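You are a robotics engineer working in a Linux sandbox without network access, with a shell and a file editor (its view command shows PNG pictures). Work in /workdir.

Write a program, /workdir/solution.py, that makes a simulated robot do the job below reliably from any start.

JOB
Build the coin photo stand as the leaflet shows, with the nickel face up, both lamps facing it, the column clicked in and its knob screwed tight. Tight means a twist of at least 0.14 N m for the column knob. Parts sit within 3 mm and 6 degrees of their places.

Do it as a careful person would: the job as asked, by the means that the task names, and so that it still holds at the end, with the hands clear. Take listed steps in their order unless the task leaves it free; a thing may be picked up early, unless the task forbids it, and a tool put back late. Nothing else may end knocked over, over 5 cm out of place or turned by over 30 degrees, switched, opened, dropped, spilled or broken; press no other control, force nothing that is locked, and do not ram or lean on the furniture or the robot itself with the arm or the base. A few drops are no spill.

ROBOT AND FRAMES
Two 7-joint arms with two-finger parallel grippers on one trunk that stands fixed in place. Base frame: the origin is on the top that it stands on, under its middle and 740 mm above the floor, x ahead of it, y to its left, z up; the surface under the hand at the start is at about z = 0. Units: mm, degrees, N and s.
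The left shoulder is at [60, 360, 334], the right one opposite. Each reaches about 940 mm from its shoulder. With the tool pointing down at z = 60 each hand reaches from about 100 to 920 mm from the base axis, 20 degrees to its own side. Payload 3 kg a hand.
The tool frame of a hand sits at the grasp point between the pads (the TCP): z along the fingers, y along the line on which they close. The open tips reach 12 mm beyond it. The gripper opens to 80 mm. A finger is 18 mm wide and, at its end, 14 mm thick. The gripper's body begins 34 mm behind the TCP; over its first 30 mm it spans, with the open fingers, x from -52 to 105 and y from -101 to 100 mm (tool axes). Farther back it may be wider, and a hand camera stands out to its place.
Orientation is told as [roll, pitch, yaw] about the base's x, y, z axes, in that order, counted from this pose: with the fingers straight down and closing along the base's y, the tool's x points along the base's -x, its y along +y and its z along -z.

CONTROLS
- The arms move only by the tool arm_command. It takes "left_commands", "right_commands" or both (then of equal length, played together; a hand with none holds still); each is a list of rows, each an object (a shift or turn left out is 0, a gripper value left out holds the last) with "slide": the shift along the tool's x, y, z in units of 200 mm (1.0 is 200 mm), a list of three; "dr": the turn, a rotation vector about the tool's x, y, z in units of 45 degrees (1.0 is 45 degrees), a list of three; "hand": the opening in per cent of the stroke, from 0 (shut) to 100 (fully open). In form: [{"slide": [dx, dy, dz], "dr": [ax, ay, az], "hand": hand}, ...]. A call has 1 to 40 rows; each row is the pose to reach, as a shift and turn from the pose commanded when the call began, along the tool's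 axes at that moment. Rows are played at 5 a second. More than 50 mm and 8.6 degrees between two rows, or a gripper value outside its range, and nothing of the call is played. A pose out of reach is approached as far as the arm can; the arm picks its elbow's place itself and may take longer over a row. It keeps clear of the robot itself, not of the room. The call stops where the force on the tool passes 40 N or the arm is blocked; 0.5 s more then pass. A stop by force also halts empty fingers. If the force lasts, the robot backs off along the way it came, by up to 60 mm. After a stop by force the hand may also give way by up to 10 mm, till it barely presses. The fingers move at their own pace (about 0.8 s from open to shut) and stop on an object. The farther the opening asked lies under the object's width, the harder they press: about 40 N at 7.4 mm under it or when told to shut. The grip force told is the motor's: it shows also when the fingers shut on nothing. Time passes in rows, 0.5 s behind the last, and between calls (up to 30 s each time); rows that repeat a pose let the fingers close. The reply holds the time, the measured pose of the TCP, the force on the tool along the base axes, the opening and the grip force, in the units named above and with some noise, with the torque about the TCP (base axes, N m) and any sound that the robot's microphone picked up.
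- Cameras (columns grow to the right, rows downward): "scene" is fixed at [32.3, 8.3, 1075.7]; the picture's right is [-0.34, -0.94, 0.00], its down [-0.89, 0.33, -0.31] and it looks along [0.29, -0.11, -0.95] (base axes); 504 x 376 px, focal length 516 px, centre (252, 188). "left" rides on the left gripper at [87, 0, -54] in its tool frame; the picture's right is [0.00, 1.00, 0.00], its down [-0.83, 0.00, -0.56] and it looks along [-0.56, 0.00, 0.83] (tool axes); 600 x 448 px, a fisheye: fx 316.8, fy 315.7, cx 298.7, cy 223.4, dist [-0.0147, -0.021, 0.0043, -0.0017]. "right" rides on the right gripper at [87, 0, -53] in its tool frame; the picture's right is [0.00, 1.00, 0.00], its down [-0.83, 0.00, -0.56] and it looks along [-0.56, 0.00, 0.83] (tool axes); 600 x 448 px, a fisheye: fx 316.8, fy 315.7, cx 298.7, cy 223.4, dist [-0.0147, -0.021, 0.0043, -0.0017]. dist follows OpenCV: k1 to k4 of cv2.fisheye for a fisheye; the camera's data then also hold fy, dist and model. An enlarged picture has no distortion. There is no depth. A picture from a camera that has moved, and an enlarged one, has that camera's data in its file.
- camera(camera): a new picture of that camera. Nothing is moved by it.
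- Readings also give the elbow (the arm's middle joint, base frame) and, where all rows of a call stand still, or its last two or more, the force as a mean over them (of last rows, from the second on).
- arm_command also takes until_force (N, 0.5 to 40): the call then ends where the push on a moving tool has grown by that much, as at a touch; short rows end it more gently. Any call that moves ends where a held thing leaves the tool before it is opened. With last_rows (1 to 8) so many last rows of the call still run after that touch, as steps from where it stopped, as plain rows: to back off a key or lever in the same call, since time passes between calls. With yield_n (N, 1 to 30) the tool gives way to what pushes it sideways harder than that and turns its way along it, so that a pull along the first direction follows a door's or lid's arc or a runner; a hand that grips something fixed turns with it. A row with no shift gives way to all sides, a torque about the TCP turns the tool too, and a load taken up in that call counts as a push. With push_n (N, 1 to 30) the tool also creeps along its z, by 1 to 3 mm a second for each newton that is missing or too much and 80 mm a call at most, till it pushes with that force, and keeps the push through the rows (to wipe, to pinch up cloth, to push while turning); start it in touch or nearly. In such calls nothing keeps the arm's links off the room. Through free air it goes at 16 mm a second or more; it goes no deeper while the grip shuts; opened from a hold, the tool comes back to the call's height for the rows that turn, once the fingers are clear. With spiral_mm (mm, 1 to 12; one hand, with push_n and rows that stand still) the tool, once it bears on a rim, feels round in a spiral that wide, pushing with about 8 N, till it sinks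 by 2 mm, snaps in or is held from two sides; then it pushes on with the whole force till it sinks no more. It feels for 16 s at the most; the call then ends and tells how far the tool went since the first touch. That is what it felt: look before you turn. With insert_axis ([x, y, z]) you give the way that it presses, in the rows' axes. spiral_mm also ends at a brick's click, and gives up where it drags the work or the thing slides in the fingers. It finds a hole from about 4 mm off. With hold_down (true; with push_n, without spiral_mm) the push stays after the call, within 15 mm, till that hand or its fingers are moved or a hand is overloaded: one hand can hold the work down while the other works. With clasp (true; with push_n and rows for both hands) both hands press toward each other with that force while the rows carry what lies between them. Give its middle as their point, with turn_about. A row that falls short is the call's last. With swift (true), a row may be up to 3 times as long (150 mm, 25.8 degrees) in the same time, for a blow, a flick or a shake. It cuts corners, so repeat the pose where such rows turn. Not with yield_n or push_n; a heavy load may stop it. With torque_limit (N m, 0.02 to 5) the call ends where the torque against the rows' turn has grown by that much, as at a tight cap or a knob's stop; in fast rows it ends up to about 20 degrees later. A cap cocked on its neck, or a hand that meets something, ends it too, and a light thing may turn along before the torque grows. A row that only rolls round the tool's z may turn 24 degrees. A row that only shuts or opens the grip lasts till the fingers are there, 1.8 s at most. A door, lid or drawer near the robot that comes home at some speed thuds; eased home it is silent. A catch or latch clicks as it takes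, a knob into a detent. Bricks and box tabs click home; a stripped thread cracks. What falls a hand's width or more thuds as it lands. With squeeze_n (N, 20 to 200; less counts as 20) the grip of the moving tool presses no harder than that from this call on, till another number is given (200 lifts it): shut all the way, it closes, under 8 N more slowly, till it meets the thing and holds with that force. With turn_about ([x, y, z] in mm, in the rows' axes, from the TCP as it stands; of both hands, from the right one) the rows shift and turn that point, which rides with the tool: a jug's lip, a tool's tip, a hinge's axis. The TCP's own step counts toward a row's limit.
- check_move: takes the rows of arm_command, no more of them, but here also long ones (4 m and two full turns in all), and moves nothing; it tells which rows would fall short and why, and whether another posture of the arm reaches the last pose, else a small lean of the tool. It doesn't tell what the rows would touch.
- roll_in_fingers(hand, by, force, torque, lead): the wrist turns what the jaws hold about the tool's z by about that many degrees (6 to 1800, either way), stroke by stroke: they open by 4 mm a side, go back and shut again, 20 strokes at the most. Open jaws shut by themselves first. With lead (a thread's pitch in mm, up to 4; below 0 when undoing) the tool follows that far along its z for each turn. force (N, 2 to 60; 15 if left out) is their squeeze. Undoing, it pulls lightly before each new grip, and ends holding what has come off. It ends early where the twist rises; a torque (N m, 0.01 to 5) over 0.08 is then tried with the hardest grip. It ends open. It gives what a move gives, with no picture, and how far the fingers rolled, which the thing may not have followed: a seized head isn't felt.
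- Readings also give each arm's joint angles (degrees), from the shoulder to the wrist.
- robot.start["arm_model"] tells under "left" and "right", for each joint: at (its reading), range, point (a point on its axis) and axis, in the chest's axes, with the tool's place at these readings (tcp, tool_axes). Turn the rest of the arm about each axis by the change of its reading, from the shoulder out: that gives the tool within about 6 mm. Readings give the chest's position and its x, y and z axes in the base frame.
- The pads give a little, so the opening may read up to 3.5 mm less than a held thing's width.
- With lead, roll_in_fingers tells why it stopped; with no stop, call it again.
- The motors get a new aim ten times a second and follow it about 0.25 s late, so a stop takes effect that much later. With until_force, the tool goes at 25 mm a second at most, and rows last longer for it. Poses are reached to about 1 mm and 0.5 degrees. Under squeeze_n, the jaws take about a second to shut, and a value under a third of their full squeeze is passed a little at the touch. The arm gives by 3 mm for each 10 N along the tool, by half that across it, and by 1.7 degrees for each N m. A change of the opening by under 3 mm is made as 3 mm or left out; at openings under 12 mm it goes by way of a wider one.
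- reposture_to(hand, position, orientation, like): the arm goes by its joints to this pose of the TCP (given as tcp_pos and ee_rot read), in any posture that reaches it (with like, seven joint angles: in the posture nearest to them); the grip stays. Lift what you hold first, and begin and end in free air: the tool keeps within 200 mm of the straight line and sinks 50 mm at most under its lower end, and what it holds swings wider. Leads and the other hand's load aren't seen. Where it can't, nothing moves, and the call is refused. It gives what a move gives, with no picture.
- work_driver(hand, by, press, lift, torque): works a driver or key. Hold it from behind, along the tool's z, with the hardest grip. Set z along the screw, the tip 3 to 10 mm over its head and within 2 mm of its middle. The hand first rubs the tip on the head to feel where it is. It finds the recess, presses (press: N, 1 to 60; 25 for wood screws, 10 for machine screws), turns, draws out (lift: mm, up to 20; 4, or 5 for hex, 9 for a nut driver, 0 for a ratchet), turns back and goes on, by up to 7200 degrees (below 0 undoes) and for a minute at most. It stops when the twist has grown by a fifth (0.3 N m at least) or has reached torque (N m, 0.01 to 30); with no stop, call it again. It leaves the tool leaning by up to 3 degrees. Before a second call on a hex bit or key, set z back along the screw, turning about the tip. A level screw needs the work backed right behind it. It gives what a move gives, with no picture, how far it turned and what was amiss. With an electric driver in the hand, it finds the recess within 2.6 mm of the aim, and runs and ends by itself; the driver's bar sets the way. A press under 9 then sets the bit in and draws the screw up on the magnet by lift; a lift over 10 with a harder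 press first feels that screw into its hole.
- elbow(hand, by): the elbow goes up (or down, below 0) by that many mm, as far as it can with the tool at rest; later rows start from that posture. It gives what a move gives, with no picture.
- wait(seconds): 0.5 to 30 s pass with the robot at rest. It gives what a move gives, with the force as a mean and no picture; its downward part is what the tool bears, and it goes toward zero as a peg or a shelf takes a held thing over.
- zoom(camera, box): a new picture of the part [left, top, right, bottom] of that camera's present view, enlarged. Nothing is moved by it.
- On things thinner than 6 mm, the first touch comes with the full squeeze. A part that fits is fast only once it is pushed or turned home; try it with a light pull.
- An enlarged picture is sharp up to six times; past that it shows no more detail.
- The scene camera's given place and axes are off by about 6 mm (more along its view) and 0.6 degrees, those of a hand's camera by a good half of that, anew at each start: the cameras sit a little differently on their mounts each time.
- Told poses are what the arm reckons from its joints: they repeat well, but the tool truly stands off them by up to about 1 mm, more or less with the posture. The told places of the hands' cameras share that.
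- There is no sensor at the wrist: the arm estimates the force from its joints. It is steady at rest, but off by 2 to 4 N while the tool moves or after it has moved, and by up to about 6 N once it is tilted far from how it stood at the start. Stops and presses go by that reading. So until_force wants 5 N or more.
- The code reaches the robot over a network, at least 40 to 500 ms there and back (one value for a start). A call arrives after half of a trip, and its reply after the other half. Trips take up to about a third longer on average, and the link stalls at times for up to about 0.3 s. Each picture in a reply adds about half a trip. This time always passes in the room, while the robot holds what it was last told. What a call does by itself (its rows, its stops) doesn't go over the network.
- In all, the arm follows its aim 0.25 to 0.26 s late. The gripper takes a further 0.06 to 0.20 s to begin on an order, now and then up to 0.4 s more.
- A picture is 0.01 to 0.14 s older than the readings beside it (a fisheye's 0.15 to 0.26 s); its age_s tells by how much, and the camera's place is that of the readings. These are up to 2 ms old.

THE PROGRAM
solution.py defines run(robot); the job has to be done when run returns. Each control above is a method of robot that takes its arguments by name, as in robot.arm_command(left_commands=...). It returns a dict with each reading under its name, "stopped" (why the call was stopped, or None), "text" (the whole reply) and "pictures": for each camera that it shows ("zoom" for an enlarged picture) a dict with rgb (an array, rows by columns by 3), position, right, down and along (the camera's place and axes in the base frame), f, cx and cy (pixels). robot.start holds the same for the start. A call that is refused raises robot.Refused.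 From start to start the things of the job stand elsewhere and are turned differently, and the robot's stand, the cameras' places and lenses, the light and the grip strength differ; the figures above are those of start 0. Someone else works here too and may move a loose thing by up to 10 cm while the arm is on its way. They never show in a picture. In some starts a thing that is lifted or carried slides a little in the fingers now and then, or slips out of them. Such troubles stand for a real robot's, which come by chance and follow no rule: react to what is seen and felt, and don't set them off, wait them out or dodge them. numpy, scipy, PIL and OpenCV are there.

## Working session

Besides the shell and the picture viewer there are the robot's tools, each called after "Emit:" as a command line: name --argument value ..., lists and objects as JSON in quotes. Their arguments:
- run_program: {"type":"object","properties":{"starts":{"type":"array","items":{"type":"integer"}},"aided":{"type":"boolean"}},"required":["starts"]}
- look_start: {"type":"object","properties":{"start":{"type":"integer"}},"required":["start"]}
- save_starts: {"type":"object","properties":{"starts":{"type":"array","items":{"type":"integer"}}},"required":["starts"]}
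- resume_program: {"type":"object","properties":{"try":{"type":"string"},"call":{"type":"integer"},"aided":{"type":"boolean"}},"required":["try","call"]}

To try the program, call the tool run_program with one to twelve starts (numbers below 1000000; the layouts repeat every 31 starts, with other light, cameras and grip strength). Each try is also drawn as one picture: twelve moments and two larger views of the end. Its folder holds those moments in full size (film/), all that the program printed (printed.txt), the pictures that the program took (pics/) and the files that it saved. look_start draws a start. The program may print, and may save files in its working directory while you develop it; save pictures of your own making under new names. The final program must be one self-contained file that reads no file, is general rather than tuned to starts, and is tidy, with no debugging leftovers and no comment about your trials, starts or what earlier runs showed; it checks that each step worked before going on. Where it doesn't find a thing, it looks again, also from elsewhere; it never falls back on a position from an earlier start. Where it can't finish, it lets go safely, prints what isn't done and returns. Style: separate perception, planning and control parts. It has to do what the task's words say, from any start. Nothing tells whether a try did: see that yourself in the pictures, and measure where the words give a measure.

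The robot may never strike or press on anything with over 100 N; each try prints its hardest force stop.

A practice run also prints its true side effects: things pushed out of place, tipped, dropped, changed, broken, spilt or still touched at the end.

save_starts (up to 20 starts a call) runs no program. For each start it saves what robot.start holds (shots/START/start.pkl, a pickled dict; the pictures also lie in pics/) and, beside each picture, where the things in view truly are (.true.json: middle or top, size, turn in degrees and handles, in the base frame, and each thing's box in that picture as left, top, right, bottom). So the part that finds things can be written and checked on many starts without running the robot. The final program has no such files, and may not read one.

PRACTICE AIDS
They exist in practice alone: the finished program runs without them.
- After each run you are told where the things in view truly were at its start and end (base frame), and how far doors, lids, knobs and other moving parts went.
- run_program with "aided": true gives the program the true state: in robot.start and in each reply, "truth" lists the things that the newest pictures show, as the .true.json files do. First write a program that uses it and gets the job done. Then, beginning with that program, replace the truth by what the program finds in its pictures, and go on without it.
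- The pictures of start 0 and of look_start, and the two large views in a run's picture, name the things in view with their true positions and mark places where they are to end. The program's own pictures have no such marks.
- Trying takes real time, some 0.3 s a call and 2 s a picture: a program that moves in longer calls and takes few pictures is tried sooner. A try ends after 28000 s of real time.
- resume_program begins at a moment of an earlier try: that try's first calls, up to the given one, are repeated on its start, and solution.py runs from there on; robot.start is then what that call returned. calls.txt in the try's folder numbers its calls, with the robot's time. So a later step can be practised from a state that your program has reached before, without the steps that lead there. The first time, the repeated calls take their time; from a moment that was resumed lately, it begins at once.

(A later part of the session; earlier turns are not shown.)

```bash
cd /workdir && ls && wc -l src/*.py dev/*.py && cat build.sh && cat src/h_control.py
```

```text
build.sh
dev
pics
runs
shots
solution.py
src
start0
   254 src/a_geometry.py
   182 src/b_shapes.py
   201 src/c_view.py
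   183 src/d_detect.py
   102 src/e_track.py
    88 src/f_kin.py
   391 src/g_plan.py
   149 src/h_control.py
   350 src/i_task.py
     9 dev/cache.py
     7 dev/cam0.py
    26 dev/common.py
    32 dev/cs.py
    20 dev/det.py
    38 dev/fd2.py
    13 dev/fd3.py
    56 dev/fd4.py
    44 dev/fd5.py
    56 dev/fitdims.py
    19 dev/grid.py
    42 dev/kin.py
    78 dev/l.py
    36 dev/lib0.py
    10 dev/m1.py
    11 dev/mont.py
     9 dev/ov.py
    34 dev/pl.py
     9 dev/show.py
  1900 dev/sol.py
    14 dev/t1.py
    10 dev/t2.py
    45 dev/tail.py
    21 dev/vw.py
  4439 total
#!/bin/sh
cd /workdir; cat src/*.py > dev/sol.py; cat dev/sol.py dev/tail.py > solution.py


# ======================================================================================
# Control: one arm
# ======================================================================================

STROKE = 80.0
FAST, SLOW, CREEP = 30.0, 5.0, 2.0      # mm for each row of a move


class Setback(Exception):
    """A step did not go as planned."""


class NoWay(Setback):
    """An arm can't get to a place."""


class Misplaced(Setback):
    """A thing is not where it was."""

    def __init__(self, thing):
        super().__init__(f"the {thing.kind.name} is not where it was")
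        self.thing = thing


class Arm:
    """An arm with its gripper and its camera."""

    def __init__(self, robot, side, world):
        self.robot, self.side, self.world = robot, side, world
        self.mount_error = np.eye(4)
        self.held = self.hold = self.width = None       # the part in the fingers, its pose there, its width
        self.commanded, self.heard = np.eye(4), ""
        self.read(robot.start)

    def read(self, reply):
        """Takes in a reply's readings and notices a part that has left the fingers."""
        def value(name):
            return np.array(reply[f"{self.side}_{name}"], float)

        rotation = Rotation.from_euler("xyz", value("ee_rot"), degrees=True).as_matrix()
        self.tool = pose(value("tcp_pos"), rotation) @ DOWN
        self.opening, self.stopped, self.text = float(value("gripper_width")), reply["stopped"], reply["text"]
        self.world.postures[self.side] = self.posture = value("joint angles")
        self.heard += " ".join(line for line in self.text.splitlines() if line.startswith("heard"))
        if np.abs(pose_to_twist(inverse(self.commanded) @ self.tool)).max() > 2:
            self.commanded = self.tool
        if self.held:
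            part, self.held.pose = self.held, self.tool @ self.hold
            if self.opening < self.width - 6:
                self.held = None
                raise Misplaced(part)

    def command(self, rows, **options):
        self.read(self.robot.arm_command(**{f"{self.side}_commands": rows}, **options))

    def rest(self, seconds):
        self.read(self.robot.wait(seconds=seconds))

    def move(self, goal, pace=FAST, **options):
        """Moves the tool along a straight line; returns whether nothing stopped it."""
        start = self.commanded
        twist = pose_to_twist(inverse(start) @ goal)
        count = int(max(length(twist[:3]) / pace, length(twist[3:]) / min(pace, 6))) + 1
        line = [start @ twist_to_pose(twist * (index + 1) / count) for index in range(count)]
        for first in range(0, count, 40):
            steps = [pose_to_twist(inverse(self.commanded) @ place) for place in line[first:first + 40]]
            self.commanded = line[first:first + 40][-1]
            self.command([{"slide": list(step[:3] / 200), "dr": list(step[3:] / 45)} for step in steps], **options)
            if self.stopped:
                done = (inverse(start) @ self.tool)[:3, 3] @ twist[:3] / (twist[:3] @ twist[:3] + 1e-9)
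                self.commanded = start @ twist_to_pose(twist * np.clip(done, 0, 1))
                self.rest(0.5)
                return False
        return True

    def go(self, goal, pace=FAST):
        """A straight move that is to meet nothing."""
        if not self.move(goal, pace):
            raise Setback("the hand met something")

    def travel(self, tool, like):
        """Goes round the obstacles to a tool pose, in the posture that is nearest to a given one."""
        goal, refused = posture_near(self.side, tool, like), []
        load = self.held and Body(self.held.shape, self.hold)
        obstacles = self.world.obstacles(self.side, self.held, parked=False)
        while goal is not None and len(refused) < 5:
            route = Router(self.side, self.posture, goal, self.opening, load, obstacles, refused).plan()
            if route is None:
                break
            try:
                for posture in waypoints(self.side, route):
                    self.take_posture(posture)
                return
            except self.robot.Refused:
                refused.append(posture)
        raise NoWay("the arm finds no way there")

    def take_posture(self, posture):
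        tool = forward(self.side, posture)[0][0]
        angles = Rotation.from_matrix((tool @ DOWN)[:3, :3]).as_euler("xyz", degrees=True)
        reply = self.robot.reposture_to(hand=self.side, position=list(tool[:3, 3]), orientation=list(angles),
                                        like=list(posture))
        self.commanded = tool
        self.read(reply)
        if self.stopped:
            self.rest(1)
            raise Setback("the arm met something")

    def park(self):
        if np.abs(self.posture - PARKED).max() > 8:
            self.travel(forward(self.side, PARKED)[0][0], PARKED)

    def open(self, opening):
        self.held = None
        self.command([{"hand": 100 * min(opening / STROKE, 1)}])

    def take(self, part, width):
        """Shuts the fingers on a part."""
        self.command([{"hand": 0}] * 4, squeeze_n=part.kind.squeeze)
        if not -4.5 < self.opening - width < 2.5:
            raise Setback(f"the fingers did not close on the {part.kind.name}")
        self.held, self.hold, self.width = part, inverse(self.tool) @ part.pose, self.opening

    def press(self, force, **options):
        """Pushes straight down."""
        self.commanded = np.eye(4)
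        self.command([{}] * 8, push_n=force, insert_axis=list(-self.tool[2, :3]), **options)

    def screw(self, torque, lead):
        """Turns what the fingers hold, for a while or till it is tight."""
        self.held, self.commanded = None, np.eye(4)
        self.read(self.robot.roll_in_fingers(hand=self.side, by=1800, force=20, torque=torque, lead=lead))

    def look(self, *details):
        """A wide view, and an enlarged one of each detail, which is a point and a radius."""
        self.rest(0.5)
        hand = [Body(fingers(self.opening), self.tool), Body(PALM, self.tool)]
        wide = View(self.robot.camera(camera=self.side)["pictures"][self.side], self.mount_error, hand)
        views = [wide]
        for point, radius in details:
            middle = wide.project(point)
            half = max(30, radius * wide.focal[0] / length(point - wide.pose[:3, 3]))
            corners = np.clip([middle - half, middle + half], 0, wide.size)
            if np.all(corners[1] - corners[0] > 30):
                reply = self.robot.zoom(camera=self.side, box=[int(value) for value in corners.flat])
                views.append(View(reply["pictures"]["zoom"], self.mount_error, hand))
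        return views
```

```bash
cd /workdir && cat src/i_task.py && cat dev/tail.py dev/lg.sh
```

```text
# ======================================================================================
# Control: looking round
# ======================================================================================

CLEAR_HEIGHT = 330.0
# Places of the left tool (x, y, yaw, pitch) from which its camera overlooks the table.
SURVEYS = (((393, 430, 0, 20), (484, 300, 0, 33), (350, 170, 0, 17), (452, 30, 0, 28)),
           ((330, 400, -40, 5), (520, 380, -60, 15), (480, 150, -120, 10), (300, 60, -60, 10)))
SEARCH_ORDER = (BASE, LEAFLET, STAGE_BOARD, CAMERA_BOARD, ARM, SPACER, STAGE, COLUMN, CAMERA, TUBE, CAPSULE,
                KNOB, LAMP)


def note(*words):
    pass


def detail(thing):
    return thing.centre, thing.shape.radius + 8


class Scout:
    """Moves the hands' cameras about and keeps the model of the world up to date."""

    def __init__(self, robot):
        self.world = World()
        self.arms = {side: Arm(robot, side, self.world) for side in SIDES}
        self.arm = self.arms["left"]

    def use(self, side):
        """Makes one arm the working arm; the other gets out of its way."""
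        for arm in self.arms.values():
            if arm.side != side:
                arm.park()
        self.arm = self.arms[side]
        return self.arm

    def survey(self, stations):
        """Views of the whole table from above."""
        views = []
        for side in sorted(SIDES, key=lambda side: side != self.arm.side):
            if self.arm.held and side != self.arm.side:
                continue
            arm, sign = self.use(side), SIDES[side]
            for x, y, yaw, pitch in stations:
                tool = shift(x, sign * y, 318) @ turn(Z, sign * yaw) @ turn(Y, pitch) @ DOWN
                posture = best_posture(side, tool, [], self.world.obstacles(side), arm.posture)[0]
                if posture is not None:
                    arm.travel(tool, posture)
                    views += arm.look()
        return views

    def view(self, thing, earlier, details=1):
        """Views of a thing from a good place that differs from the earlier ones."""
        arm = self.arm
        for tool, posture in plan_look(self.world, arm.side, arm.posture, thing, earlier):
            with suppress(NoWay):
                arm.travel(tool, posture)
                return arm.look(*[detail(thing)] * details)
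        return []

    def missing(self):
        return [kind for kind in SEARCH_ORDER if self.world.count(kind) < max(1, STEPS.count(kind))]

    def search(self, views, hints=()):
        """Looks in some views for all things whose place isn't known."""
        world = self.world
        for kind in self.missing():
            wanted = max(1, STEPS.count(kind)) - world.count(kind)
            for score, thing in find(kind, views, world.things, wanted, hints):
                note("found", kind.name, score, thing.centre, thing.pose[:3, 2])
                world.add(thing)

    def explore(self):
        """Finds all things, and how the cameras sit on their mounts."""
        world = self.world
        for arm in self.arms.values():
            arm.go(raised(arm.tool, max(0, CLEAR_HEIGHT - arm.tool[2, 3])))
        views = []
        for stations in SURVEYS:
            views += self.survey(stations)
            if not world.count(BASE):
                world.things = [thing for _, thing in find(BASE, views, [])]
                for base in world.things:
                    calibrate(base, views, (8, 5, 3, 2, 1.2, 0.8))
            self.search(views)
            if not self.missing():
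                break
        if not world.count(BASE) or not world.count(LEAFLET):
            raise Setback("the stand's base or the leaflet can't be found")
        world.wall, world.unexplored = find_wall(views), [LOW_LAYER] * bool(self.missing())
        base = world.the(BASE)
        for side in sorted(SIDES, key=lambda side: side != self.arm.side):
            self.use(side)
            close = []
            for _ in range(3):
                close += self.view(base, close)
            views += close
        calibrate(base, views, (2, 1.2, 0.8, 0.5, 0.35), world.blockers(base))
        self.search(views)
        world.unexplored = []
        for part in world.loose_parts():
            measure(part, best_views(part.kind, part.centre, views, 8), world.blockers(part))
            if part.kind is LAMP:
                turn_lamp_right(part, views, world.blockers(part))

    def check_others(self, views, *ignore):
        """Raises if a view shows that a thing near the hand has been moved."""
        for thing in self.world.loose_parts():
            if thing not in ignore and has_left(thing, views[:1], self.world.blockers(thing)):
                raise Misplaced(thing)

    def find_again(self, last_seen=None):
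        """Looks for what is missing: first round where it was last seen, then all over the table."""
        world, views = self.world, []
        world.unexplored = [LOW_LAYER]
        hints = [last_seen.centre] if last_seen else []
        for stations in (None, *SURVEYS)[not last_seen:]:
            if stations:
                views += self.survey(stations)
            for _ in range(0 if stations else 3):
                views += self.view(Thing(SURROUNDINGS, pose(last_seen.centre * (1, 1, 0))), views, 0)
            world.things = [thing for thing in world.things if thing is self.arm.held or thing.seat is not None
                            or not thing.kind.seats or not has_left(thing, views, world.blockers(thing))]
            self.search(views, hints)
            if not self.missing():
                break
        world.unexplored = []


# ======================================================================================
# Control: the job
# ======================================================================================

HOVER = 9.0
SEATED = 1.5
KNOB_TORQUE, KNOB_LEAD = 0.22, 1.0


class Builder(Scout):
    """Carries out the leaflet's steps."""

    def build(self):
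        """Returns the steps that are not done."""
        self.explore()
        for index, kind in enumerate(STEPS):
            if not self.fit(kind, STEPS[:index + 1].count(kind)):
                return STEPS[index:]
        return ()

    def fit(self, kind, count):
        """Brings parts of a kind to their seats till so many are there; returns whether it did."""
        world, lost = self.world, None
        for attempt in range(10):
            note("==", kind.name, attempt)
            try:
                if attempt:
                    self.withdraw()
                if lost or world.count(kind) < count or not world.count(BASE):
                    last_seen, lost = lost, None
                    self.find_again(last_seen)
                parts = [part for part in world.loose_parts() if part.kind is kind]
                if parts and world.count(BASE):
                    self.deliver(self.fetch(parts[attempt // 3 % len(parts)], max(0.3, 0.48 - 0.05 * attempt)))
            except Misplaced as error:
                note("SETBACK", error)
                lost = error.thing
                world.forget(lost)
            except Setback as error:
                note("SETBACK", error)
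            if sum(thing.kind is kind and thing.seat is not None for thing in world.things) >= count:
                return True
        return False

    def withdraw(self):
        """Puts back what the hand holds and lifts the hand off the work."""
        arm = self.arm
        if arm.held:
            arm.move(raised(arm.tool, 20), SLOW)
            self.deliver(self.way_back)
        if arm.opening < 8:
            arm.open(30)
        if arm.tool[2, 3] < 220:
            arm.move(pose(40 * way_out(arm.tool)) @ arm.tool, SLOW)

    def plan(self, part, sides):
        unroll(part)
        transfer = plan_transfer(self.world, part, sides)
        if transfer is None:
            raise Setback(f"there is no way to grasp the {part.kind.name}")
        return transfer

    def inspect(self, part, views, earlier, needed):
        """Refines a part's pose from new and earlier views, if it is still there."""
        blockers = self.world.blockers(part)
        trial = part.at(part.pose)
        support = measure(trial, views, blockers)
        note("inspect", support, trial.centre - part.centre)
        if support < needed or length(trial.centre - part.centre) > 8:
            raise Misplaced(part)
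        self.check_others(views, part)
        if length(trial.centre - part.centre) > 3 and earlier:
            part.pose, earlier = trial.pose, []
        measure(part, views + earlier, blockers)
        return views + earlier

    def fetch(self, part, needed):
        """Takes a part up; returns the transfer that is planned for it."""
        world, views = self.world, []
        arm = self.use(self.plan(part, {side: 1.5 * (side != self.arm.side) for side in SIDES}).pick.side)
        for index in range(2):
            if index == 0 or laid_flat(part) is None:
                new = self.view(part, views)
                views = self.inspect(part, new, views, needed) if new else views
        if part.kind is LAMP:
            turn_lamp_right(part, views, world.blockers(part))
        transfer = self.plan(part, {side: 5 * (side != arm.side) for side in SIDES})
        pick, arm = transfer.pick, self.use(transfer.pick.side)
        note("plan", arm.side, transfer.cost, "tilts", angle_between(pick.tool[:3, 2], -Z), angle_between(transfer.place.tool[:3, 2], -Z), "seat" if transfer.seat is not None else transfer.goal[:3, 3])
        part.pose = pick.tool @ transfer.hold
        world.tried.append(pick.tool)
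        arm.open(pick.opening)
        arm.travel(pose(APPROACH * way_out(pick.tool)) @ pick.tool, pick.posture)
        self.inspect(part, arm.look(detail(part)), views, needed)
        tool = part.pose @ inverse(transfer.hold)
        arm.go(pose((APPROACH - 5) * way_out(tool)) @ tool, SLOW)
        if not arm.move(tool, SLOW, until_force=10):
            raise Setback("the fingers met something")
        self.way_back = Transfer(pick, pick, transfer.grip, part.pose, None, 0)
        try:
            arm.take(part, transfer.grip.width)
        except Setback:
            arm.open(pick.opening + 10)
            raise
        arm.go(raised(arm.commanded, 30), SLOW)
        arm.go(raised(arm.commanded, 30))
        return transfer

    def aim(self, transfer):
        """Measures the held part and its seat in the same views; returns the part's goal."""
        world, arm, part = self.world, self.arm, self.arm.held
        views = arm.look((part.pose[:3, 3], length(part.shape.high[:2]) + 14), detail(part))
        before = arm.hold
        support = measure_held(part, arm.tool, views, world.blockers(part))
        arm.hold = inverse(arm.tool) @ part.pose
        note("held", support, pose_to_twist(arm.hold @ inverse(before)))
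        if transfer.seat is None:
            return transfer.goal
        base = world.the(BASE)
        trial = base.at(base.pose)
        support = measure_base(trial, views, world.blockers(base))
        note("base", support, pose_to_twist(inverse(base.pose) @ trial.pose))
        if support < 0.35:
            raise Misplaced(base)
        world.move_base(trial.pose)
        seat = world.seat_pose(transfer.seat)
        if part.kind is CAMERA:
            guide = world.the(ARM)
            support = fit_pose(guide, views, (2, 1.2, 0.7, 0.45), guide.pose, (1.5, 1.5, 0.3, 0.3, 0.3, 2), world.blockers(guide))
            note("guide", support, pose_to_twist(inverse(world.seat_pose(guide.seat)) @ guide.pose))
            seat[:2, 3] = (guide.pose @ inverse(guide.seat) @ transfer.seat)[:2, 3]
        return min((seat @ twin for twin in part.kind.twins), key=lambda goal: np.abs(goal - transfer.goal)[:3, :3].sum())

    def lower(self, goal, entry):
        """Lowers the held part onto or into its goal till it meets something."""
        arm, part = self.arm, self.arm.held
        arm.go(raised(goal, entry + 5) @ inverse(arm.hold), SLOW)
        miss = (goal[:3, 3] - part.pose[:3, 3]) * (1, 1, 0)
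        note("miss", miss)
        line = pose(miss * (np.abs(miss) > 0.6)) @ goal @ inverse(arm.hold)
        if arm.move(raised(line, max(entry - 12, -5)), CREEP, until_force=9) and entry > 7:
            arm.move(raised(line, -5), 4, until_force=11)
        note("down", pose_to_twist(inverse(goal) @ part.pose))

    def insert(self, transfer):
        """Brings the held part home; returns its goal, or None if it doesn't go in."""
        arm, part, kind = self.arm, self.arm.held, self.arm.held.kind

        def gap():
            note("gap", pose_to_twist(inverse(goal) @ part.pose))
            return part.pose[2, 3] - goal[2, 3] - kind.thread

        goal = self.aim(transfer)
        arm.go(raised(goal, kind.entry + HOVER) @ inverse(arm.hold), SLOW)
        goal, arm.heard = self.aim(transfer), ""
        self.lower(goal, kind.entry)
        if gap() > SEATED:
            arm.press(14)
        if gap() > SEATED:
            self.aim(transfer)
        if gap() > max(SEATED, kind.entry - kind.thread - 4):
            arm.press(14, spiral_mm=3)
        elif gap() > SEATED:
            arm.press(kind.push)
        if kind is COLUMN and gap() < 6:
            for _ in range(3):
                if "snap" not in arm.heard:
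                    arm.press(kind.push)
            return goal if "snap" in arm.heard else None
        return goal if gap() < SEATED else None

    def tighten(self):
        """Screws the knob down; returns whether it got tight."""
        for _ in range(5):
            self.arm.screw(KNOB_TORQUE, KNOB_LEAD)
            if self.arm.stopped or "stop" in self.arm.text:
                return True
        return False

    def deliver(self, transfer):
        """Carries the held part to its seat or to a place to set it down, and lets it go there."""
        arm, part = self.arm, self.arm.held
        entry = part.kind.entry if transfer.seat is not None else 0
        like = posture_near(arm.side, raised(transfer.place.tool, entry + 28), transfer.place.posture)
        arm.travel(raised(transfer.goal, entry + 28) @ inverse(arm.hold), like)
        if transfer.seat is None:
            goal = self.aim(transfer)
            self.lower(goal, 0)
        else:
            for _ in range(3):
                goal = self.insert(transfer)
                if goal is not None:
                    break
                arm.go(raised(arm.tool, transfer.goal[2, 3] + entry + 22 - part.pose[2, 3]), SLOW)
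            else:
                raise Setback(f"the {part.kind.name} doesn't go in")
        tight = part.kind is not KNOB or transfer.seat is None or self.tighten()
        arm.open(transfer.place.opening)
        part.pose = goal
        arm.go(pose(25 * way_out(arm.tool)) @ arm.tool, SLOW)
        arm.go(pose(30 * way_out(arm.tool)) @ arm.commanded)
        self.world.tried = []
        if transfer.seat is not None:
            if not (tight and is_seated(part, arm.look(detail(part)), self.world.blockers(part))):
                raise Misplaced(part)
            part.seat = transfer.seat


def run(robot):
    builder, undone = Builder(robot), STEPS
    try:
        undone = builder.build()
    except Setback as error:
        print(f"Stopped: {error}.")
    with suppress(Setback):
        if undone:
            builder.withdraw()
        builder.arm.park()
    print("Not fitted: " + ", ".join(kind.name for kind in undone) if undone else "The stand is built.")


# ---------------- development hooks ----------------
import time as _time, pickle as _pickle, traceback as _tb, os as _os, re as _re
np.set_printoptions(suppress=True, precision=2, linewidth=220)
_log = open("log.txt", "w")
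def note(*words):
    print("   #", *[round(float(w), 2) if isinstance(w, (float, np.floating)) else w for w in words], file=_log, flush=True)
class _Spy:
    def __init__(s, robot): s.r = robot; s.start = robot.start; s.Refused = robot.Refused; s.n = 0; s.pics = []; s.last = robot.start
    def __getattr__(s, name):
        def call(**k):
            s.n += 1
            try: r = getattr(s.r, name)(**k)
            except s.r.Refused as e:
                print(s.n, name, "REFUSED", e, {a: np.round(b).tolist() for a, b in k.items() if a in ("position", "orientation", "like", "box")}, file=_log, flush=True); raise
            if name in ("camera", "zoom"):
                p = list(r["pictures"].values())[0]; h = k["camera"]
                q = {**p, "rgb": cv2.imencode(".png", p["rgb"])[1]}
                s.pics.append((s.n, h, name, q, {x: s.last[h + "_" + x] for x in ("tcp_pos", "ee_rot", "gripper_width")},
                               [(t.kind.name, t.pose.copy(), t.seat is not None) for t in _B[0].world.things], _B[0].arms[h].mount_error.copy(), r.get("truth")))
                if name == "camera": print(s.n, "camera", file=_log)
                return r
            s.last = r
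            h = k.get("hand") or ("left" if "left_commands" in k else "right" if "right_commands" in k else None)
            if h:
                o = {a: (len(b) if a.endswith("commands") else np.round(b, 2).tolist()) for a, b in k.items() if a not in ("hand", "position", "orientation", "like", "insert_axis")}
                o = " ".join("%s=%s" % (a[-8:], b) for a, b in o.items())
                extra = " ".join(l for l in r["text"].split("\n") if not _re.match(r"(left.joints|right.joints|left_|right_|time|chest|It is shown|truth|stopped in row.*changed by as much)", l))[:600]
                dq = "dq%.0f" % np.abs(np.array(k["like"]) - r[h + "_joint angles"]).max() if "like" in k else ""
                print(s.n, "t%.0f" % r["time"], name[:4], h[0], o, np.array(r[h + "_tcp_pos"]), np.round(r[h + "_ee_rot"]), "w", r[h + "_gripper_width"], "g", r[h + "_grip_force"], "F", np.array(r[h + "_force"]), "M", np.array(r[h + "_torque"]), dq, "STOP" if r["stopped"] else "", extra, file=_log, flush=True)
            return r
        return call
_B = []
_init = Scout.__init__
def _spy_init(self, robot): _B.append(self); _init(self, robot)
Builder.__init__ = _spy_init
_run = run
def run(robot):
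    spy = _Spy(robot); t = _time.time()
    try: _run(spy)
    except Exception: _tb.print_exc(file=_log); print("CRASH", _tb.format_exc()[-120:])
    note("real time", _time.time() - t, "cpu", _time.process_time())
    _pickle.dump(spy.pics, open("pics.pkl", "wb"))
    _pickle.dump(([(t.kind.name, t.pose, t.seat) for t in _B[0].world.things], _B[0].world.wall, _B[0].world.postures), open("world.pkl", "wb"))
#!/bin/bash
# lg.sh RUN [from-pattern] : compact log without travel lines
d=$(ls -d /workdir/runs/$1* | head -1)
grep -v "camera$" $d/log.txt | grep -v " repo .* dq[0-9]*  *$" | sed -e 's/  */ /g' -e 's/\[ /[/g' -e 's/ \]/]/g' -e 's/commands=/n/' | cut -c1-${W:-330}
```

```bash
cd /workdir && cat src/b_shapes.py src/g_plan.py
```

```text
# ======================================================================================
# The things of the job
# ======================================================================================

WOOD, FELT, BLACK, GREY, WHITE, RED, PLUM, BLUE = range(8)
DOWN = turn(Y, 180)


class Grip(NamedTuple):
    """A way to hold a part: from above, at a point of it, closing across a width."""
    point: tuple
    width: float
    heading: float = 0.0
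    tilts: tuple = (0, 15, -15, 30, -30)
    cost: float = 0.0


@dataclass(eq=False)
class Kind:
    """A kind of thing: its shape, how it can rest and, for a part, how it is fitted."""
    name: str
    shape: Shape
    symmetry: int = 1           # in how many headings it is the same
    rests: tuple = (np.eye(4),)
    rare_rests: tuple = ()      # those that it takes only after a fall
    reversible: bool = False    # whether it is the same upside down
    grips: tuple = ()
    seats: tuple = ()           # its places in the frame of the stand's base
    entry: float = 0.0          # the way from the first touch down to the seat
    thread: float = 0.0         # the part of that way which it has to be screwed
    push: float = 20.0          # the most force that it is pushed home with
    squeeze: float = 40.0
    bulk: Shape | None = None   # what to keep clear of, where that is more than the shape

    @property
    def round(self):
        return self.symmetry > 4

    @cached_property
    def paint(self):
        """Points on the faces that don't mirror, with how well each colour suits them."""
        suits = np.zeros((len(self.shape.solids), BLUE + 1))
        for row, solid in zip(suits, self.shape.solids):
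            row[list(solid.colours)] = 0.6
            row[list(solid.colours[:1])] = 1
        points, owners = self.shape.skin
        painted = suits[owners].any(1)
        for index, solid in enumerate(self.shape.solids):
            painted &= (owners >= index) | (solid.distance(points) > 0.5)
        return (points[painted], suits[owners[painted]]) if painted.any() else None

    @cached_property
    def twins(self):
        """The turns about its axis after which it is the same."""
        return [turn(Z, 360 * step / self.symmetry) for step in range(self.symmetry)]


class Thing(Body):
    """A thing of the job at its place."""

    def __init__(self, kind, place):
        super().__init__(kind.shape, place)
        self.kind, self.seat = kind, None

    @property
    def bulk(self):
        return Body(self.kind.bulk or self.shape, self.pose)

    def at(self, place):
        return Thing(self.kind, place)


ROUND = 24
UPRIGHT, ON_SIDE, ON_HEAD = np.eye(4), turn(X, 90), turn(X, 180)
STEEP = (0, *(side * tilt for tilt in (15, 30, 45, 60, 75, 90) for side in (1, -1)))

BASE = Kind("base", Shape(
    [Prism(100, 85, 0, 24, bevel=0.8, colours=(GREY, BLACK)),
     Prism(22, 22, 24, 40, 0, 55, 0.8, (GREY, BLACK))],
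    [Prism(10.3, 10.3, 6, 40, 0, 55, 1.2), Prism(24.5, None, 18, 24, 0, -22, 1.0),
     Prism(4.3, 10.3, 10, 24, 66, -22, 1.0), Prism(4.3, 10.3, 10, 24, -66, -22, 1.0)], step=4))

STAGE = Kind(
    "coin stage",
    Shape([Prism(24, None, 0, 20, bevel=1.0, colours=(BLACK, GREY)),
           Prism(15.4, None, 16, 16.1, colours=(PLUM,))],
          [Prism(15.5, None, 16, 20, bevel=1.2)]),
    ROUND, (UPRIGHT,), (ON_SIDE, ON_HEAD), grips=(Grip((0, 0, 20), 48, tilts=STEEP),),
    seats=(shift(0, -22, 18),), entry=6)

CAPSULE = Kind(
    "nickel capsule",
    Shape([Prism(15, None, 0, 10, bevel=0.3, colours=(WHITE, WOOD))],
          [Prism(10.5, None, 9.6, 10)], step=2),
    ROUND, (UPRIGHT,), (ON_SIDE,), grips=(Grip((0, 0, 16.6), 30, tilts=STEEP),),
    seats=(shift(0, -22, 34),), entry=4, squeeze=25)

TUBE = Kind(
    "diffuser tube",
    Shape([Prism(28, None, 0, 40, colours=(WHITE, WOOD, GREY))], [Prism(24.8, None, 0, 40, bevel=1)]),
    ROUND, (UPRIGHT,), (ON_SIDE,), True, (Grip((0, 0, 30), 56, tilts=STEEP),),
    seats=(shift(0, -22, 24),), entry=14, squeeze=20)

LAMP = Kind(
    "lamp",
    Shape([Prism(18, 8, 14, 72, bevel=1.0, colours=(BLACK,)), Prism(10, 4, 0, 14),
           Prism(15.5, 0.2, 26, 68, 0, 8.2, colours=(WHITE, WOOD))]),
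    1, (UPRIGHT, ON_SIDE, turn(X, -90), turn(Y, 90), turn(Y, -90)), (ON_HEAD,),
    grips=tuple(Grip((0, 0, 57), width, heading, STEEP)
                for width, heading in ((16, 0), (16, 180), (36, 90), (36, 270))),
    seats=(shift(66, -22, 10) @ turn(Z, 90), shift(-66, -22, 10) @ turn(Z, -90)), entry=14, push=30,
    squeeze=60)

COLUMN = Kind(
    "column", Shape([Prism(10, 10, 0, 130, bevel=0.6), Prism(2.9, None, 130, 143)]),
    4, (UPRIGHT,), (ON_SIDE,), grips=(Grip((0, 0, 116), 20, tilts=STEEP),),
    seats=(shift(0, 55, 6),), entry=34, push=30, squeeze=70)

SPACER = Kind(
    "spacer",
    Shape([Prism(16, 16, 0, 75, colours=(BLUE, BLACK))], [Prism(10.5, 10.5, 0, 75, bevel=1.2)]),
    4, (UPRIGHT, ON_SIDE), (), True, (Grip((0, 0, 77), 32), Grip((0, 0, 61), 32, tilts=STEEP)),
    seats=(shift(0, 55, 40),), entry=96)

ARM = Kind(
    "camera arm",
    Shape([Prism(22, 60, 0, 20, colours=(RED, PLUM))],
          [Prism(10.5, 10.5, 0, 20, 0, 40, 1.0), Prism(16.8, None, 0, 20, 0, -37, 1.0)]),
    1, (UPRIGHT,), (turn(Y, 90),), True,
    tuple(Grip((0, y, 15), 44, heading, cost=cost)
          for y, cost in ((22, 0), (38, 1), (4, 1)) for heading in (90, 270)),
    seats=(shift(0, 15, 115),), entry=21)

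KNOB = Kind(
    "knob",
    Shape([Prism(16.9, None, 0, 15.5, colours=(BLACK,)), Prism(16, None, 15.5, 18, colours=(BLACK,))],
          step=2),
    ROUND, (UPRIGHT,), (ON_SIDE,), grips=(Grip((0, 0, 15), 34, tilts=STEEP),),
    seats=(shift(0, 55, 135),), entry=14, thread=7)

CAMERA = Kind(
    "macro camera",
    Shape([Prism(16, None, 0, 45, bevel=0.6, colours=(BLACK,)),
           Prism(20, None, 45, 53, colours=(BLACK,)), Prism(20.1, None, 53, 67),
           Prism(20, None, 67, 78, colours=(BLACK,)), Prism(17, None, 78, 81, colours=(BLACK, GREY))]),
    ROUND, (UPRIGHT, turn(X, 85)), (ON_HEAD,), grips=(Grip((0, 0, 64), 40, tilts=STEEP),),
    seats=(shift(0, -22, 86.5),), entry=48.5)

STEPS = (STAGE, CAPSULE, TUBE, LAMP, LAMP, COLUMN, SPACER, ARM, KNOB, CAMERA)

BOARD_TOP = 8.0
COLUMN_HOLDER = shift(-65, 70, BOARD_TOP)


def board(name, a, b, holders, holes=()):
    """A parts board: felt with a wooden rim, and holders on it."""
    return Kind(name, Shape([Prism(a - 4, b - 4, 0, BOARD_TOP, colours=(FELT,)), *holders], holes, 5),
                bulk=Shape([Prism(a, b, 0, BOARD_TOP), *holders]))


STAGE_BOARD = board("stage parts board", 105, 110,
                    [Prism(16.5, 10.5, BOARD_TOP, 22.5, -50, y, colours=(WOOD,)) for y in (5, 70)])
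CAMERA_BOARD = board("camera parts board", 110, 120, [Prism(17, 17, BOARD_TOP, 28, -65, 70, colours=(WOOD,))],
                     [Prism(10.8, 10.8, BOARD_TOP, 28, -65, 70)])
LEAFLET = Kind("leaflet", Shape([Prism(210, 0.5, 0, 297, colours=(WHITE, GREY))], step=8),
               rests=(turn(X, -27),), bulk=Shape([Prism(214, 88, 0, 301, 0, 84)]))
SURROUNDINGS = Kind("surroundings", Shape([Prism(100, None, 0, 20)], step=20))
NEAREST_WALL = -585.0

ROBOT_FEET = Body(Shape([Prism(125, 105, 0, 140, 25, side * 360) for side in (1, -1)]
                        + [Prism(50, 45, 0, 1100)]), np.eye(4))
PALM = Shape([Prism(20, 12.6, -60, -34, 0, y) for y in spread(-101, 101, 25)])
WRIST = Shape([Prism(30, 101, -100, -60), Prism(18, 18, -84, -43, 94), Prism(30, 18, -100, -64, 56),
               Prism(46, None, -160, -100), Prism(30, 92, -145, -100)])


def fingers(opening):
    return Shape([prism for side in (1, -1) for prism in (
        Prism(9, 7, -8, 12, 0, side * (opening / 2 + 7)),
        Prism(11, 14.5, -34, -8, 0, side * (opening / 2 + 14.5)))])


# ======================================================================================
# Planning: free space, grasps and routes
# ======================================================================================

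NEAR = 25.0
EITHER = dict.fromkeys(SIDES, 0)        # the arms that may be used, each with its cost
APPROACH = 30.0
# The room above the table that may be taken by anything, and by a loose part.
HIGH_LAYER, LOW_LAYER = (Body(Shape([Prism(400, 900, 0, height, 530)]), np.eye(4)) for height in (268, 160))


@lru_cache
def hand_points(opening):
    """Points on the hand in the tool frame, and the room that each should keep."""
    parts = ((fingers(opening), 6, 0.0), (PALM, 11, 1.5), (WRIST, 20, 8))
    points = [np.concatenate([np.concatenate([solid.surface(step), solid.rims()]) for solid in shape.solids])
              for shape, step, _ in parts]
    return np.concatenate(points), np.concatenate([np.full(len(some), room)
                                                   for some, (_, _, room) in zip(points, parts)])


def way_out(tool):
    """The direction, as near to upward as can be, in which open fingers leave a part."""
    return unit(Z - tool[2, 1] * tool[:3, 1])


def raised(tool, height):
    return shift(z=height) @ tool


class Grasp(NamedTuple):
    side: str
    tool: np.ndarray
    posture: np.ndarray
    opening: float
    cost: float


class Transfer(NamedTuple):
    """Taking a part up and bringing it to a goal, which is a seat or a place to set it down."""
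    pick: Grasp
    place: Grasp
    grip: Grip
    goal: np.ndarray
    seat: np.ndarray | None
    cost: float

    @property
    def hold(self):
        """The part's pose in the tool frame."""
        return inverse(self.place.tool) @ self.goal


class World:
    """What stands where, and how much room that leaves."""

    def __init__(self):
        self.things = []
        self.postures = {side: PARKED for side in SIDES}
        self.wall = NEAREST_WALL
        self.unexplored = [HIGH_LAYER]
        self.tried = []             # the grasps that have been tried for the present step

    def the(self, kind):
        return next(thing for thing in self.things if thing.kind is kind)

    def count(self, kind):
        return sum(thing.kind is kind for thing in self.things)

    def loose_parts(self):
        return [thing for thing in self.things if thing.kind.seats and thing.seat is None]

    def forget(self, thing):
        self.things.remove(thing)

    def add(self, thing):
        self.things.append(thing)
        if thing.kind is BASE:
            for part in self.things:
                if part.seat is not None:
                    part.pose = thing.pose @ part.seat

    def move_base(self, place):
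        """Gives the base a new pose; the parts on it go along."""
        base = self.the(BASE)
        motion = place @ inverse(base.pose)
        for thing in self.things:
            if thing is base or thing.seat is not None:
                thing.pose = motion @ thing.pose

    def blockers(self, *ignore):
        return [thing.bulk for thing in self.things if thing not in ignore]

    def obstacles(self, side, *ignore, parked=True):
        other = next(name for name in SIDES if name != side)
        arm = arm_body(other, tuple(PARKED if parked else self.postures[other]))
        return [*room_bodies(self.wall), *self.unexplored, arm, *self.blockers(*ignore)]

    def seat_pose(self, seat):
        return self.the(BASE).pose @ seat


@lru_cache
def room_bodies(wall):
    """The table, the walls, the shelf and the robot's fixed parts."""
    prisms = [Prism(2000, 2000, -200, 0), Prism(200, 2000, 0, 2000, 970), Prism(200, 2000, 715, 2000, 700),
              Prism(2000, 200, 0, 2000, 0, wall - 200),
              *(Prism(80, None, 0, 400, *shoulder(side)[:2]) for side in SIDES), *ROBOT_FEET.shape.solids]
    return [Body(Shape([prism]), np.eye(4)) for prism in prisms]


@lru_cache
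def arm_body(side, posture):
    tools, balls = forward(side, posture)
    centres, radii = [*balls[0], transform(tools[0], -60 * Z)], [*BALL_RADII, 115]
    return Body(Shape([Prism(radius, None, z - radius, z + radius, x, y)
                       for (x, y, z), radius in zip(centres, radii)]), np.eye(4))


def gaps(points, rooms, obstacles):
    """For each obstacle and each set of points, the least spare room, up to NEAR."""
    spare = np.full((len(obstacles), len(points)), NEAR)
    reach = rooms.max() + NEAR
    low, high = points.min((0, 1)) - reach, points.max((0, 1)) + reach
    for row, body in zip(spare, obstacles):
        corners = transform(body.pose, body.shape.vertices)
        first, last = corners.min(0), corners.max(0)
        if np.all(first < high) and np.all(last > low):
            near = (points > first - reach) & (points < last + reach)
            sets, members = np.nonzero(near[..., 0] & near[..., 1] & near[..., 2])
            np.minimum.at(row, sets, body.distance(points[sets, members]) - rooms[members])
    return spare


def crowding(tools, opening, obstacles):
    """The cost of the hand's nearness to obstacles at these tool poses; infinite where it touches."""
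    points, rooms = hand_points(round(opening))
    spare = gaps(np.array([transform(tool, points) for tool in tools]), rooms, obstacles).min(1)
    return np.inf if spare.min() < 0 else (np.maximum(0, 1 - spare / 9) ** 2).sum() * 3


def best_posture(side, tool, ends, obstacles, start=None):
    """The best posture at a tool pose from which the arm also gets to the poses `ends`, and its cost."""
    found = postures_for(side, tool)
    costs = strain(found) + (0 if start is None else np.abs(found - start).max(1) / 90)
    order = np.argsort(costs)[:60:2]
    if len(order) == 0:
        return None, np.inf
    spare = gaps(forward(side, found[order])[1], BALL_RADII, obstacles).min(0)
    for index in order[spare > 18][:6]:
        others = [posture_near(side, end, found[index]) for end in ends]
        if all(other is not None and np.abs(other - found[index]).max() < 45
               and gaps(forward(side, other)[1], BALL_RADII, obstacles).min() > 10 for other in others):
            return found[index], costs[index] + strain(np.array([found[index], *others])).max() / 2
    return None, np.inf


def grasps_at(tool, width, rise, obstacles, sides):
    """For each arm that can, the grasp at a tool pose which it can enter and leave from above."""
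    if tool[2, 2] > -0.2 or abs(tool[2, 1]) > 0.6:
        return []
    sweep = [pose(step * way_out(tool)) @ tool for step in (0, 15, 35, 65)]
    cost, opening = np.inf, width
    for spare, extra in ((13, 0), (7, 1.5)):
        if cost > 2 + extra:
            cost, opening = min((cost, opening),
                                (extra + crowding(sweep, width + spare, obstacles[sides[0]]), width + spare))
    if cost == np.inf:
        return []
    cost += (angle_between(tool[:3, 2], -Z) / 35) ** 2
    found = [(side, *best_posture(side, tool, [raised(tool, rise)], obstacles[side])) for side in sides]
    return [Grasp(side, tool, posture, opening, cost + effort) for side, posture, effort in found
            if posture is not None]


def holds(kind):
    """The ways to hold a kind of part, the best first: cost, grip and tool pose in the part's frame."""
    found = []
    for grip in kind.grips:
        for tilt in grip.tilts:
            for back in (0, 5, 10, 14) if abs(tilt) >= 30 else (0,):
                tool = pose(grip.point) @ turn(Z, grip.heading) @ DOWN @ turn(Y, tilt) @ shift(z=-back)
                found.append((grip.cost + min(abs(tilt), 30) / 6 + back / 5, grip, tool))
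    return sorted(found, key=lambda hold: hold[0])


def picks(world, part, grip, hold, sides):
    """For each arm that can, its best grasp of a part in a given hold."""
    obstacles = {side: world.obstacles(side) for side in sides}
    found = [grasp for place in same_poses(part)
             for grasp in grasps_at(place @ hold, grip.width, 90, obstacles, list(sides))]
    found = [grasp._replace(cost=grasp.cost + sides[grasp.side] + 2 * sum(
        np.abs(pose_to_twist(inverse(tool) @ grasp.tool)).max() < 12 for tool in world.tried)) for grasp in found]
    return {grasp.side: grasp for grasp in sorted(found, key=lambda grasp: -grasp.cost)}


def best_place(world, part, goals, grip, hold, side, rise):
    """The best grasp for letting a part go at one of the goals, and that goal."""
    found = [(grasp, goal) for goal in goals for grasp in grasps_at(
        goal @ hold, grip.width, rise, {side: [*world.obstacles(side, part), Body(part.shape, goal)]}, [side])]
    return min(found, key=lambda entry: entry[0].cost, default=(None, None))


def plan_fitting(world, part, sides, limit):
    """The best transfer of a part straight to a free seat, if one costs less than the limit."""
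    kind, best = part.kind, None
    seats = [seat for seat in kind.seats if not any(thing.seat is seat for thing in world.things)]
    for cost, grip, hold in holds(kind):
        if cost >= limit or kind is KNOB and hold[2, 2] > -0.999:
            continue
        for side, pick in picks(world, part, grip, hold, sides).items():
            for seat in seats if cost + pick.cost < limit else ():
                goals = [world.seat_pose(seat) @ twin for twin in kind.twins]
                place, goal = best_place(world, part, goals, grip, hold, side, kind.entry + 45)
                if place and cost + pick.cost + place.cost < limit:
                    limit = cost + pick.cost + place.cost
                    best = Transfer(pick, place, grip, goal, seat, limit)
    return best


def free_spots(world, part):
    """Places on the table or on a board where a part may be set down, the best first."""
    grid = np.array([(x, y, 0.0) for x in range(170, 620, 20) for y in range(-520, 340, 20)])
    boards = [thing for thing in world.things if thing.kind in (STAGE_BOARD, CAMERA_BOARD)]
    for board in boards:
        inset = np.abs(transform(inverse(board.pose), grid)[:, :2]) - board.shape.high[:2]
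        grid[inset.max(1) < -25, 2] = BOARD_TOP
    others = [body for body in world.obstacles("left", part) if body.shape.high[2] > 0]
    low, high = (np.min([body.distance(grid + z * Z) for body in others], 0) for z in (4, 60))
    on_board = grid[:, 2] > 0
    holders = [Body(Shape(board.shape.solids[1:]), board.pose) for board in boards]
    low[on_board] = np.min([body.distance(grid[on_board] + 4 * Z)
                            for body in (*holders, *world.blockers(part, *boards))], 0)
    worth = (np.minimum(low, 70) + np.minimum(high, 110) - length(grid - world.the(BASE).centre) / 8
             - np.maximum(0, 280 - grid[:, 0]))
    spots = []
    for index in np.argsort(-worth):
        if low[index] > 42 and all(length(grid[index] - spot) > 55 for spot in spots):
            spots.append(grid[index])
    return spots[:14]


def plan_setting_down(world, part, sides, rest, is_useful, first_will_do=False):
    """The best transfer that sets a part down in a given way of resting, at a useful place."""
    kind, best, limit = part.kind, None, np.inf
    spots = free_spots(world, part)
    for cost, grip, hold in holds(kind):
        for side, pick in picks(world, part, grip, hold, sides).items() if cost + 4 < limit else ():
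            for rank, spot in enumerate(spots):
                so_far = cost + pick.cost + rank / 3
                if so_far + 2 >= limit:
                    break
                goals = [resting(kind, turn(Z, heading) @ rest, spot, spot[2]) for heading in range(0, 360, 30)]
                place, goal = best_place(world, part, goals, grip, hold, side, 60)
                if place and so_far + place.cost < limit:
                    now, part.pose = part.pose, goal
                    if is_useful():
                        limit = so_far + place.cost
                        best = Transfer(pick, place, grip, goal, None, limit)
                    part.pose = now
                    if best and first_will_do:
                        return best
    return best


def plan_transfer(world, part, sides):
    """A part goes straight to its seat if a good grasp allows it; else it is first stood up or moved."""
    def fitting(arms=EITHER, limit=20):
        return plan_fitting(world, part, arms, limit)

    def standing(arms=EITHER):
        return plan_setting_down(world, part, arms, UPRIGHT, fitting)

    kind = part.kind
    height = abs(part.pose[2, 2]) if kind.reversible else part.pose[2, 2]
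    lying = min((kind.rests + kind.rare_rests)[1:], key=lambda rest: abs(rest[2, 2]) - rest[2, :2] @ part.pose[2, :2])
    return (height > -0.3 and (fitting(sides) or standing(sides))
            or height < 0.7 and plan_setting_down(world, part, sides, lying, standing, True)
            or fitting(sides, np.inf))


def plan_look(world, side, start, thing, earlier=()):
    """Tool poses and postures from which a hand's camera sees a thing well, the best first."""
    obstacles, blockers = world.obstacles(side), world.blockers(thing)
    points = thing.shape.lines[1][thin_out(len(thing.shape.lines[1]), 80)]
    points = transform(thing.pose, points[points[:, 2] > 2])
    options = []
    for heading, slant, distance in itertools.product(range(0, 360, 30), (12, 36), (140, 200, 290)):
        tool = turn(Z, heading) @ DOWN @ turn(Y, 24 - slant)
        sight = tool[:3, :3] @ turn(Y, -24)[:3, 2]
        eye = thing.centre - (distance + thing.shape.radius) * sight
        tool[:3, 3] = eye - tool[:3, :3] @ CAMERA_MOUNT[:3, 3]
        hidden = np.any([body.hides(points, eye) for body in blockers], 0).mean()
        alike = sum(max(0, 1 - angle_between(sight, view.pose[:3, 2]) / 50) for view in earlier)
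        edge_on = 1 - abs(sight @ thing.pose[:3, 1]) if thing.kind is LAMP else 0
        options.append((8 * hidden + 5 * alike + 5 * edge_on + distance / 70 - slant / 30, tool))
    found = []
    for cost, tool in sorted(options, key=lambda option: option[0]):
        if len(found) < 6 and spare_room(tool[None], 80, None, obstacles).min() > 16:
            posture, effort = best_posture(side, tool, [], obstacles, start)
            found += [] if posture is None else [(cost + effort, tool, posture)]
    return [option[1:] for option in sorted(found, key=lambda option: option[0])]


def spare_room(tools, opening, load, obstacles):
    """The least room round the hand and its load, a body in the tool frame, at each tool pose."""
    points, rooms = hand_points(round(opening))
    if load is not None:
        carried = np.concatenate([solid.rims() for solid in load.shape.solids] + [load.shape.skin[0][::3]])
        points = np.concatenate([points, transform(load.pose, carried)])
        rooms = np.concatenate([rooms, np.zeros(len(carried))])
    placed = points @ tools[:, :3, :3].transpose(0, 2, 1) + tools[:, None, :3, 3]
    return gaps(placed, rooms, obstacles).min(0)


class Router:
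    """Finds a way for an arm from one posture to another, as straight moves of its joints."""

    def __init__(self, side, start, goal, opening, load, obstacles, refused=()):
        self.side, self.ends, self.refused = side, np.array([start, goal]), refused
        self.opening, self.load, self.obstacles = opening, load, obstacles
        self.room_at_ends = self.room(self.ends)

    def room(self, postures):
        tools, balls = forward(self.side, postures)
        arm = gaps(balls, BALL_RADII, self.obstacles).min(0) + 8
        return np.minimum(arm, spare_room(tools, self.opening, self.load, self.obstacles))

    def is_free(self, route):
        """Whether a route keeps its distance; near an end that is tight it may keep less."""
        for first, last in zip(route, route[1:]):
            steps = np.linspace(first, last, int(np.abs(last - first).max() / 2.5) + 2)
            from_ends = np.abs(steps[:, None] - self.ends).max(2)
            needed = np.minimum(20, (self.room_at_ends + 0.4 * from_ends).min(1) - 2)
            if (any(np.abs(steps - posture).max(1).min() < 5 for posture in self.refused)
                    or any(np.any(self.room(steps[some]) < needed[some]) for some in (np.s_[::5], np.s_[:]))):
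                return False
        return True

    def exits(self, posture):
        """The free ways from a posture straight up, the shortest first."""
        tool = forward(self.side, posture)[0][0]
        higher = (posture_near(self.side, raised(tool, height), posture) for height in (60, 130, 210))
        return [[posture], *([posture, end] for end in higher if end is not None and self.is_free([posture, end]))]

    def plan(self):
        if self.is_free(self.ends):
            return list(self.ends)
        ups, downs = (self.exits(end) for end in self.ends)
        middle = self.ends.mean(0)
        for between in ([], [np.r_[middle[0], READY[1:6], middle[6]]], [np.r_[READY[:6], middle[6]]]):
            for up, down in sorted(itertools.product(range(len(ups)), range(len(downs))), key=sum):
                if self.is_free([ups[up][-1], *between, downs[down][-1]]):
                    return ups[up] + between + downs[down][::-1]
        route = self.grow(ups, downs)
        return route and self.shorten(route)

    def grow(self, ups, downs):
        """Grows branches from both ends in random directions till two of them can be joined."""
        chance, middle = np.random.default_rng(0), self.ends.mean(0)
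        for attempt in range(400):
            mine, theirs = (ups, downs) if attempt % 2 else (downs, ups)
            aim = np.clip(middle + chance.normal(0, 15 + attempt / 8, 7), JOINT_LOW + 10, JOINT_HIGH - 10)
            branch = min(mine, key=lambda branch: length(branch[-1] - aim))
            aim = branch[-1] + (aim - branch[-1]) * min(1, 50 / length(aim - branch[-1]))
            tool = forward(self.side, aim)[0][0]
            if tool[2, 2] < -0.3 and tool[2, 3] < 650 and self.is_free([branch[-1], aim]):
                mine.append([*branch, aim])
                other = min(theirs, key=lambda branch: length(branch[-1] - aim))
                if self.is_free([aim, other[-1]]):
                    return mine[-1] + other[::-1] if mine is ups else other + mine[-1][::-1]
        return None

    def shorten(self, route):
        short = route[:1]
        while len(route) > 1:
            skip = next(index for index in range(len(route) - 1, 0, -1)
                        if index == 1 or self.is_free([route[0], route[index]]))
            route = route[skip:]
            short.append(route[0])
        return short


def waypoints(side, route):
    """A route's postures and enough between them to keep each move short."""
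    for first, last in zip(route, route[1:]):
        ends = forward(side, np.array([first, last]))[0][:, :3, 3]
        count = int(max(np.abs(last - first)[:6].max() / 50, abs(last - first)[6] / 100, length(ends[1] - ends[0]) / 300))
        yield from np.linspace(first, last, count + 2)[1:]
```

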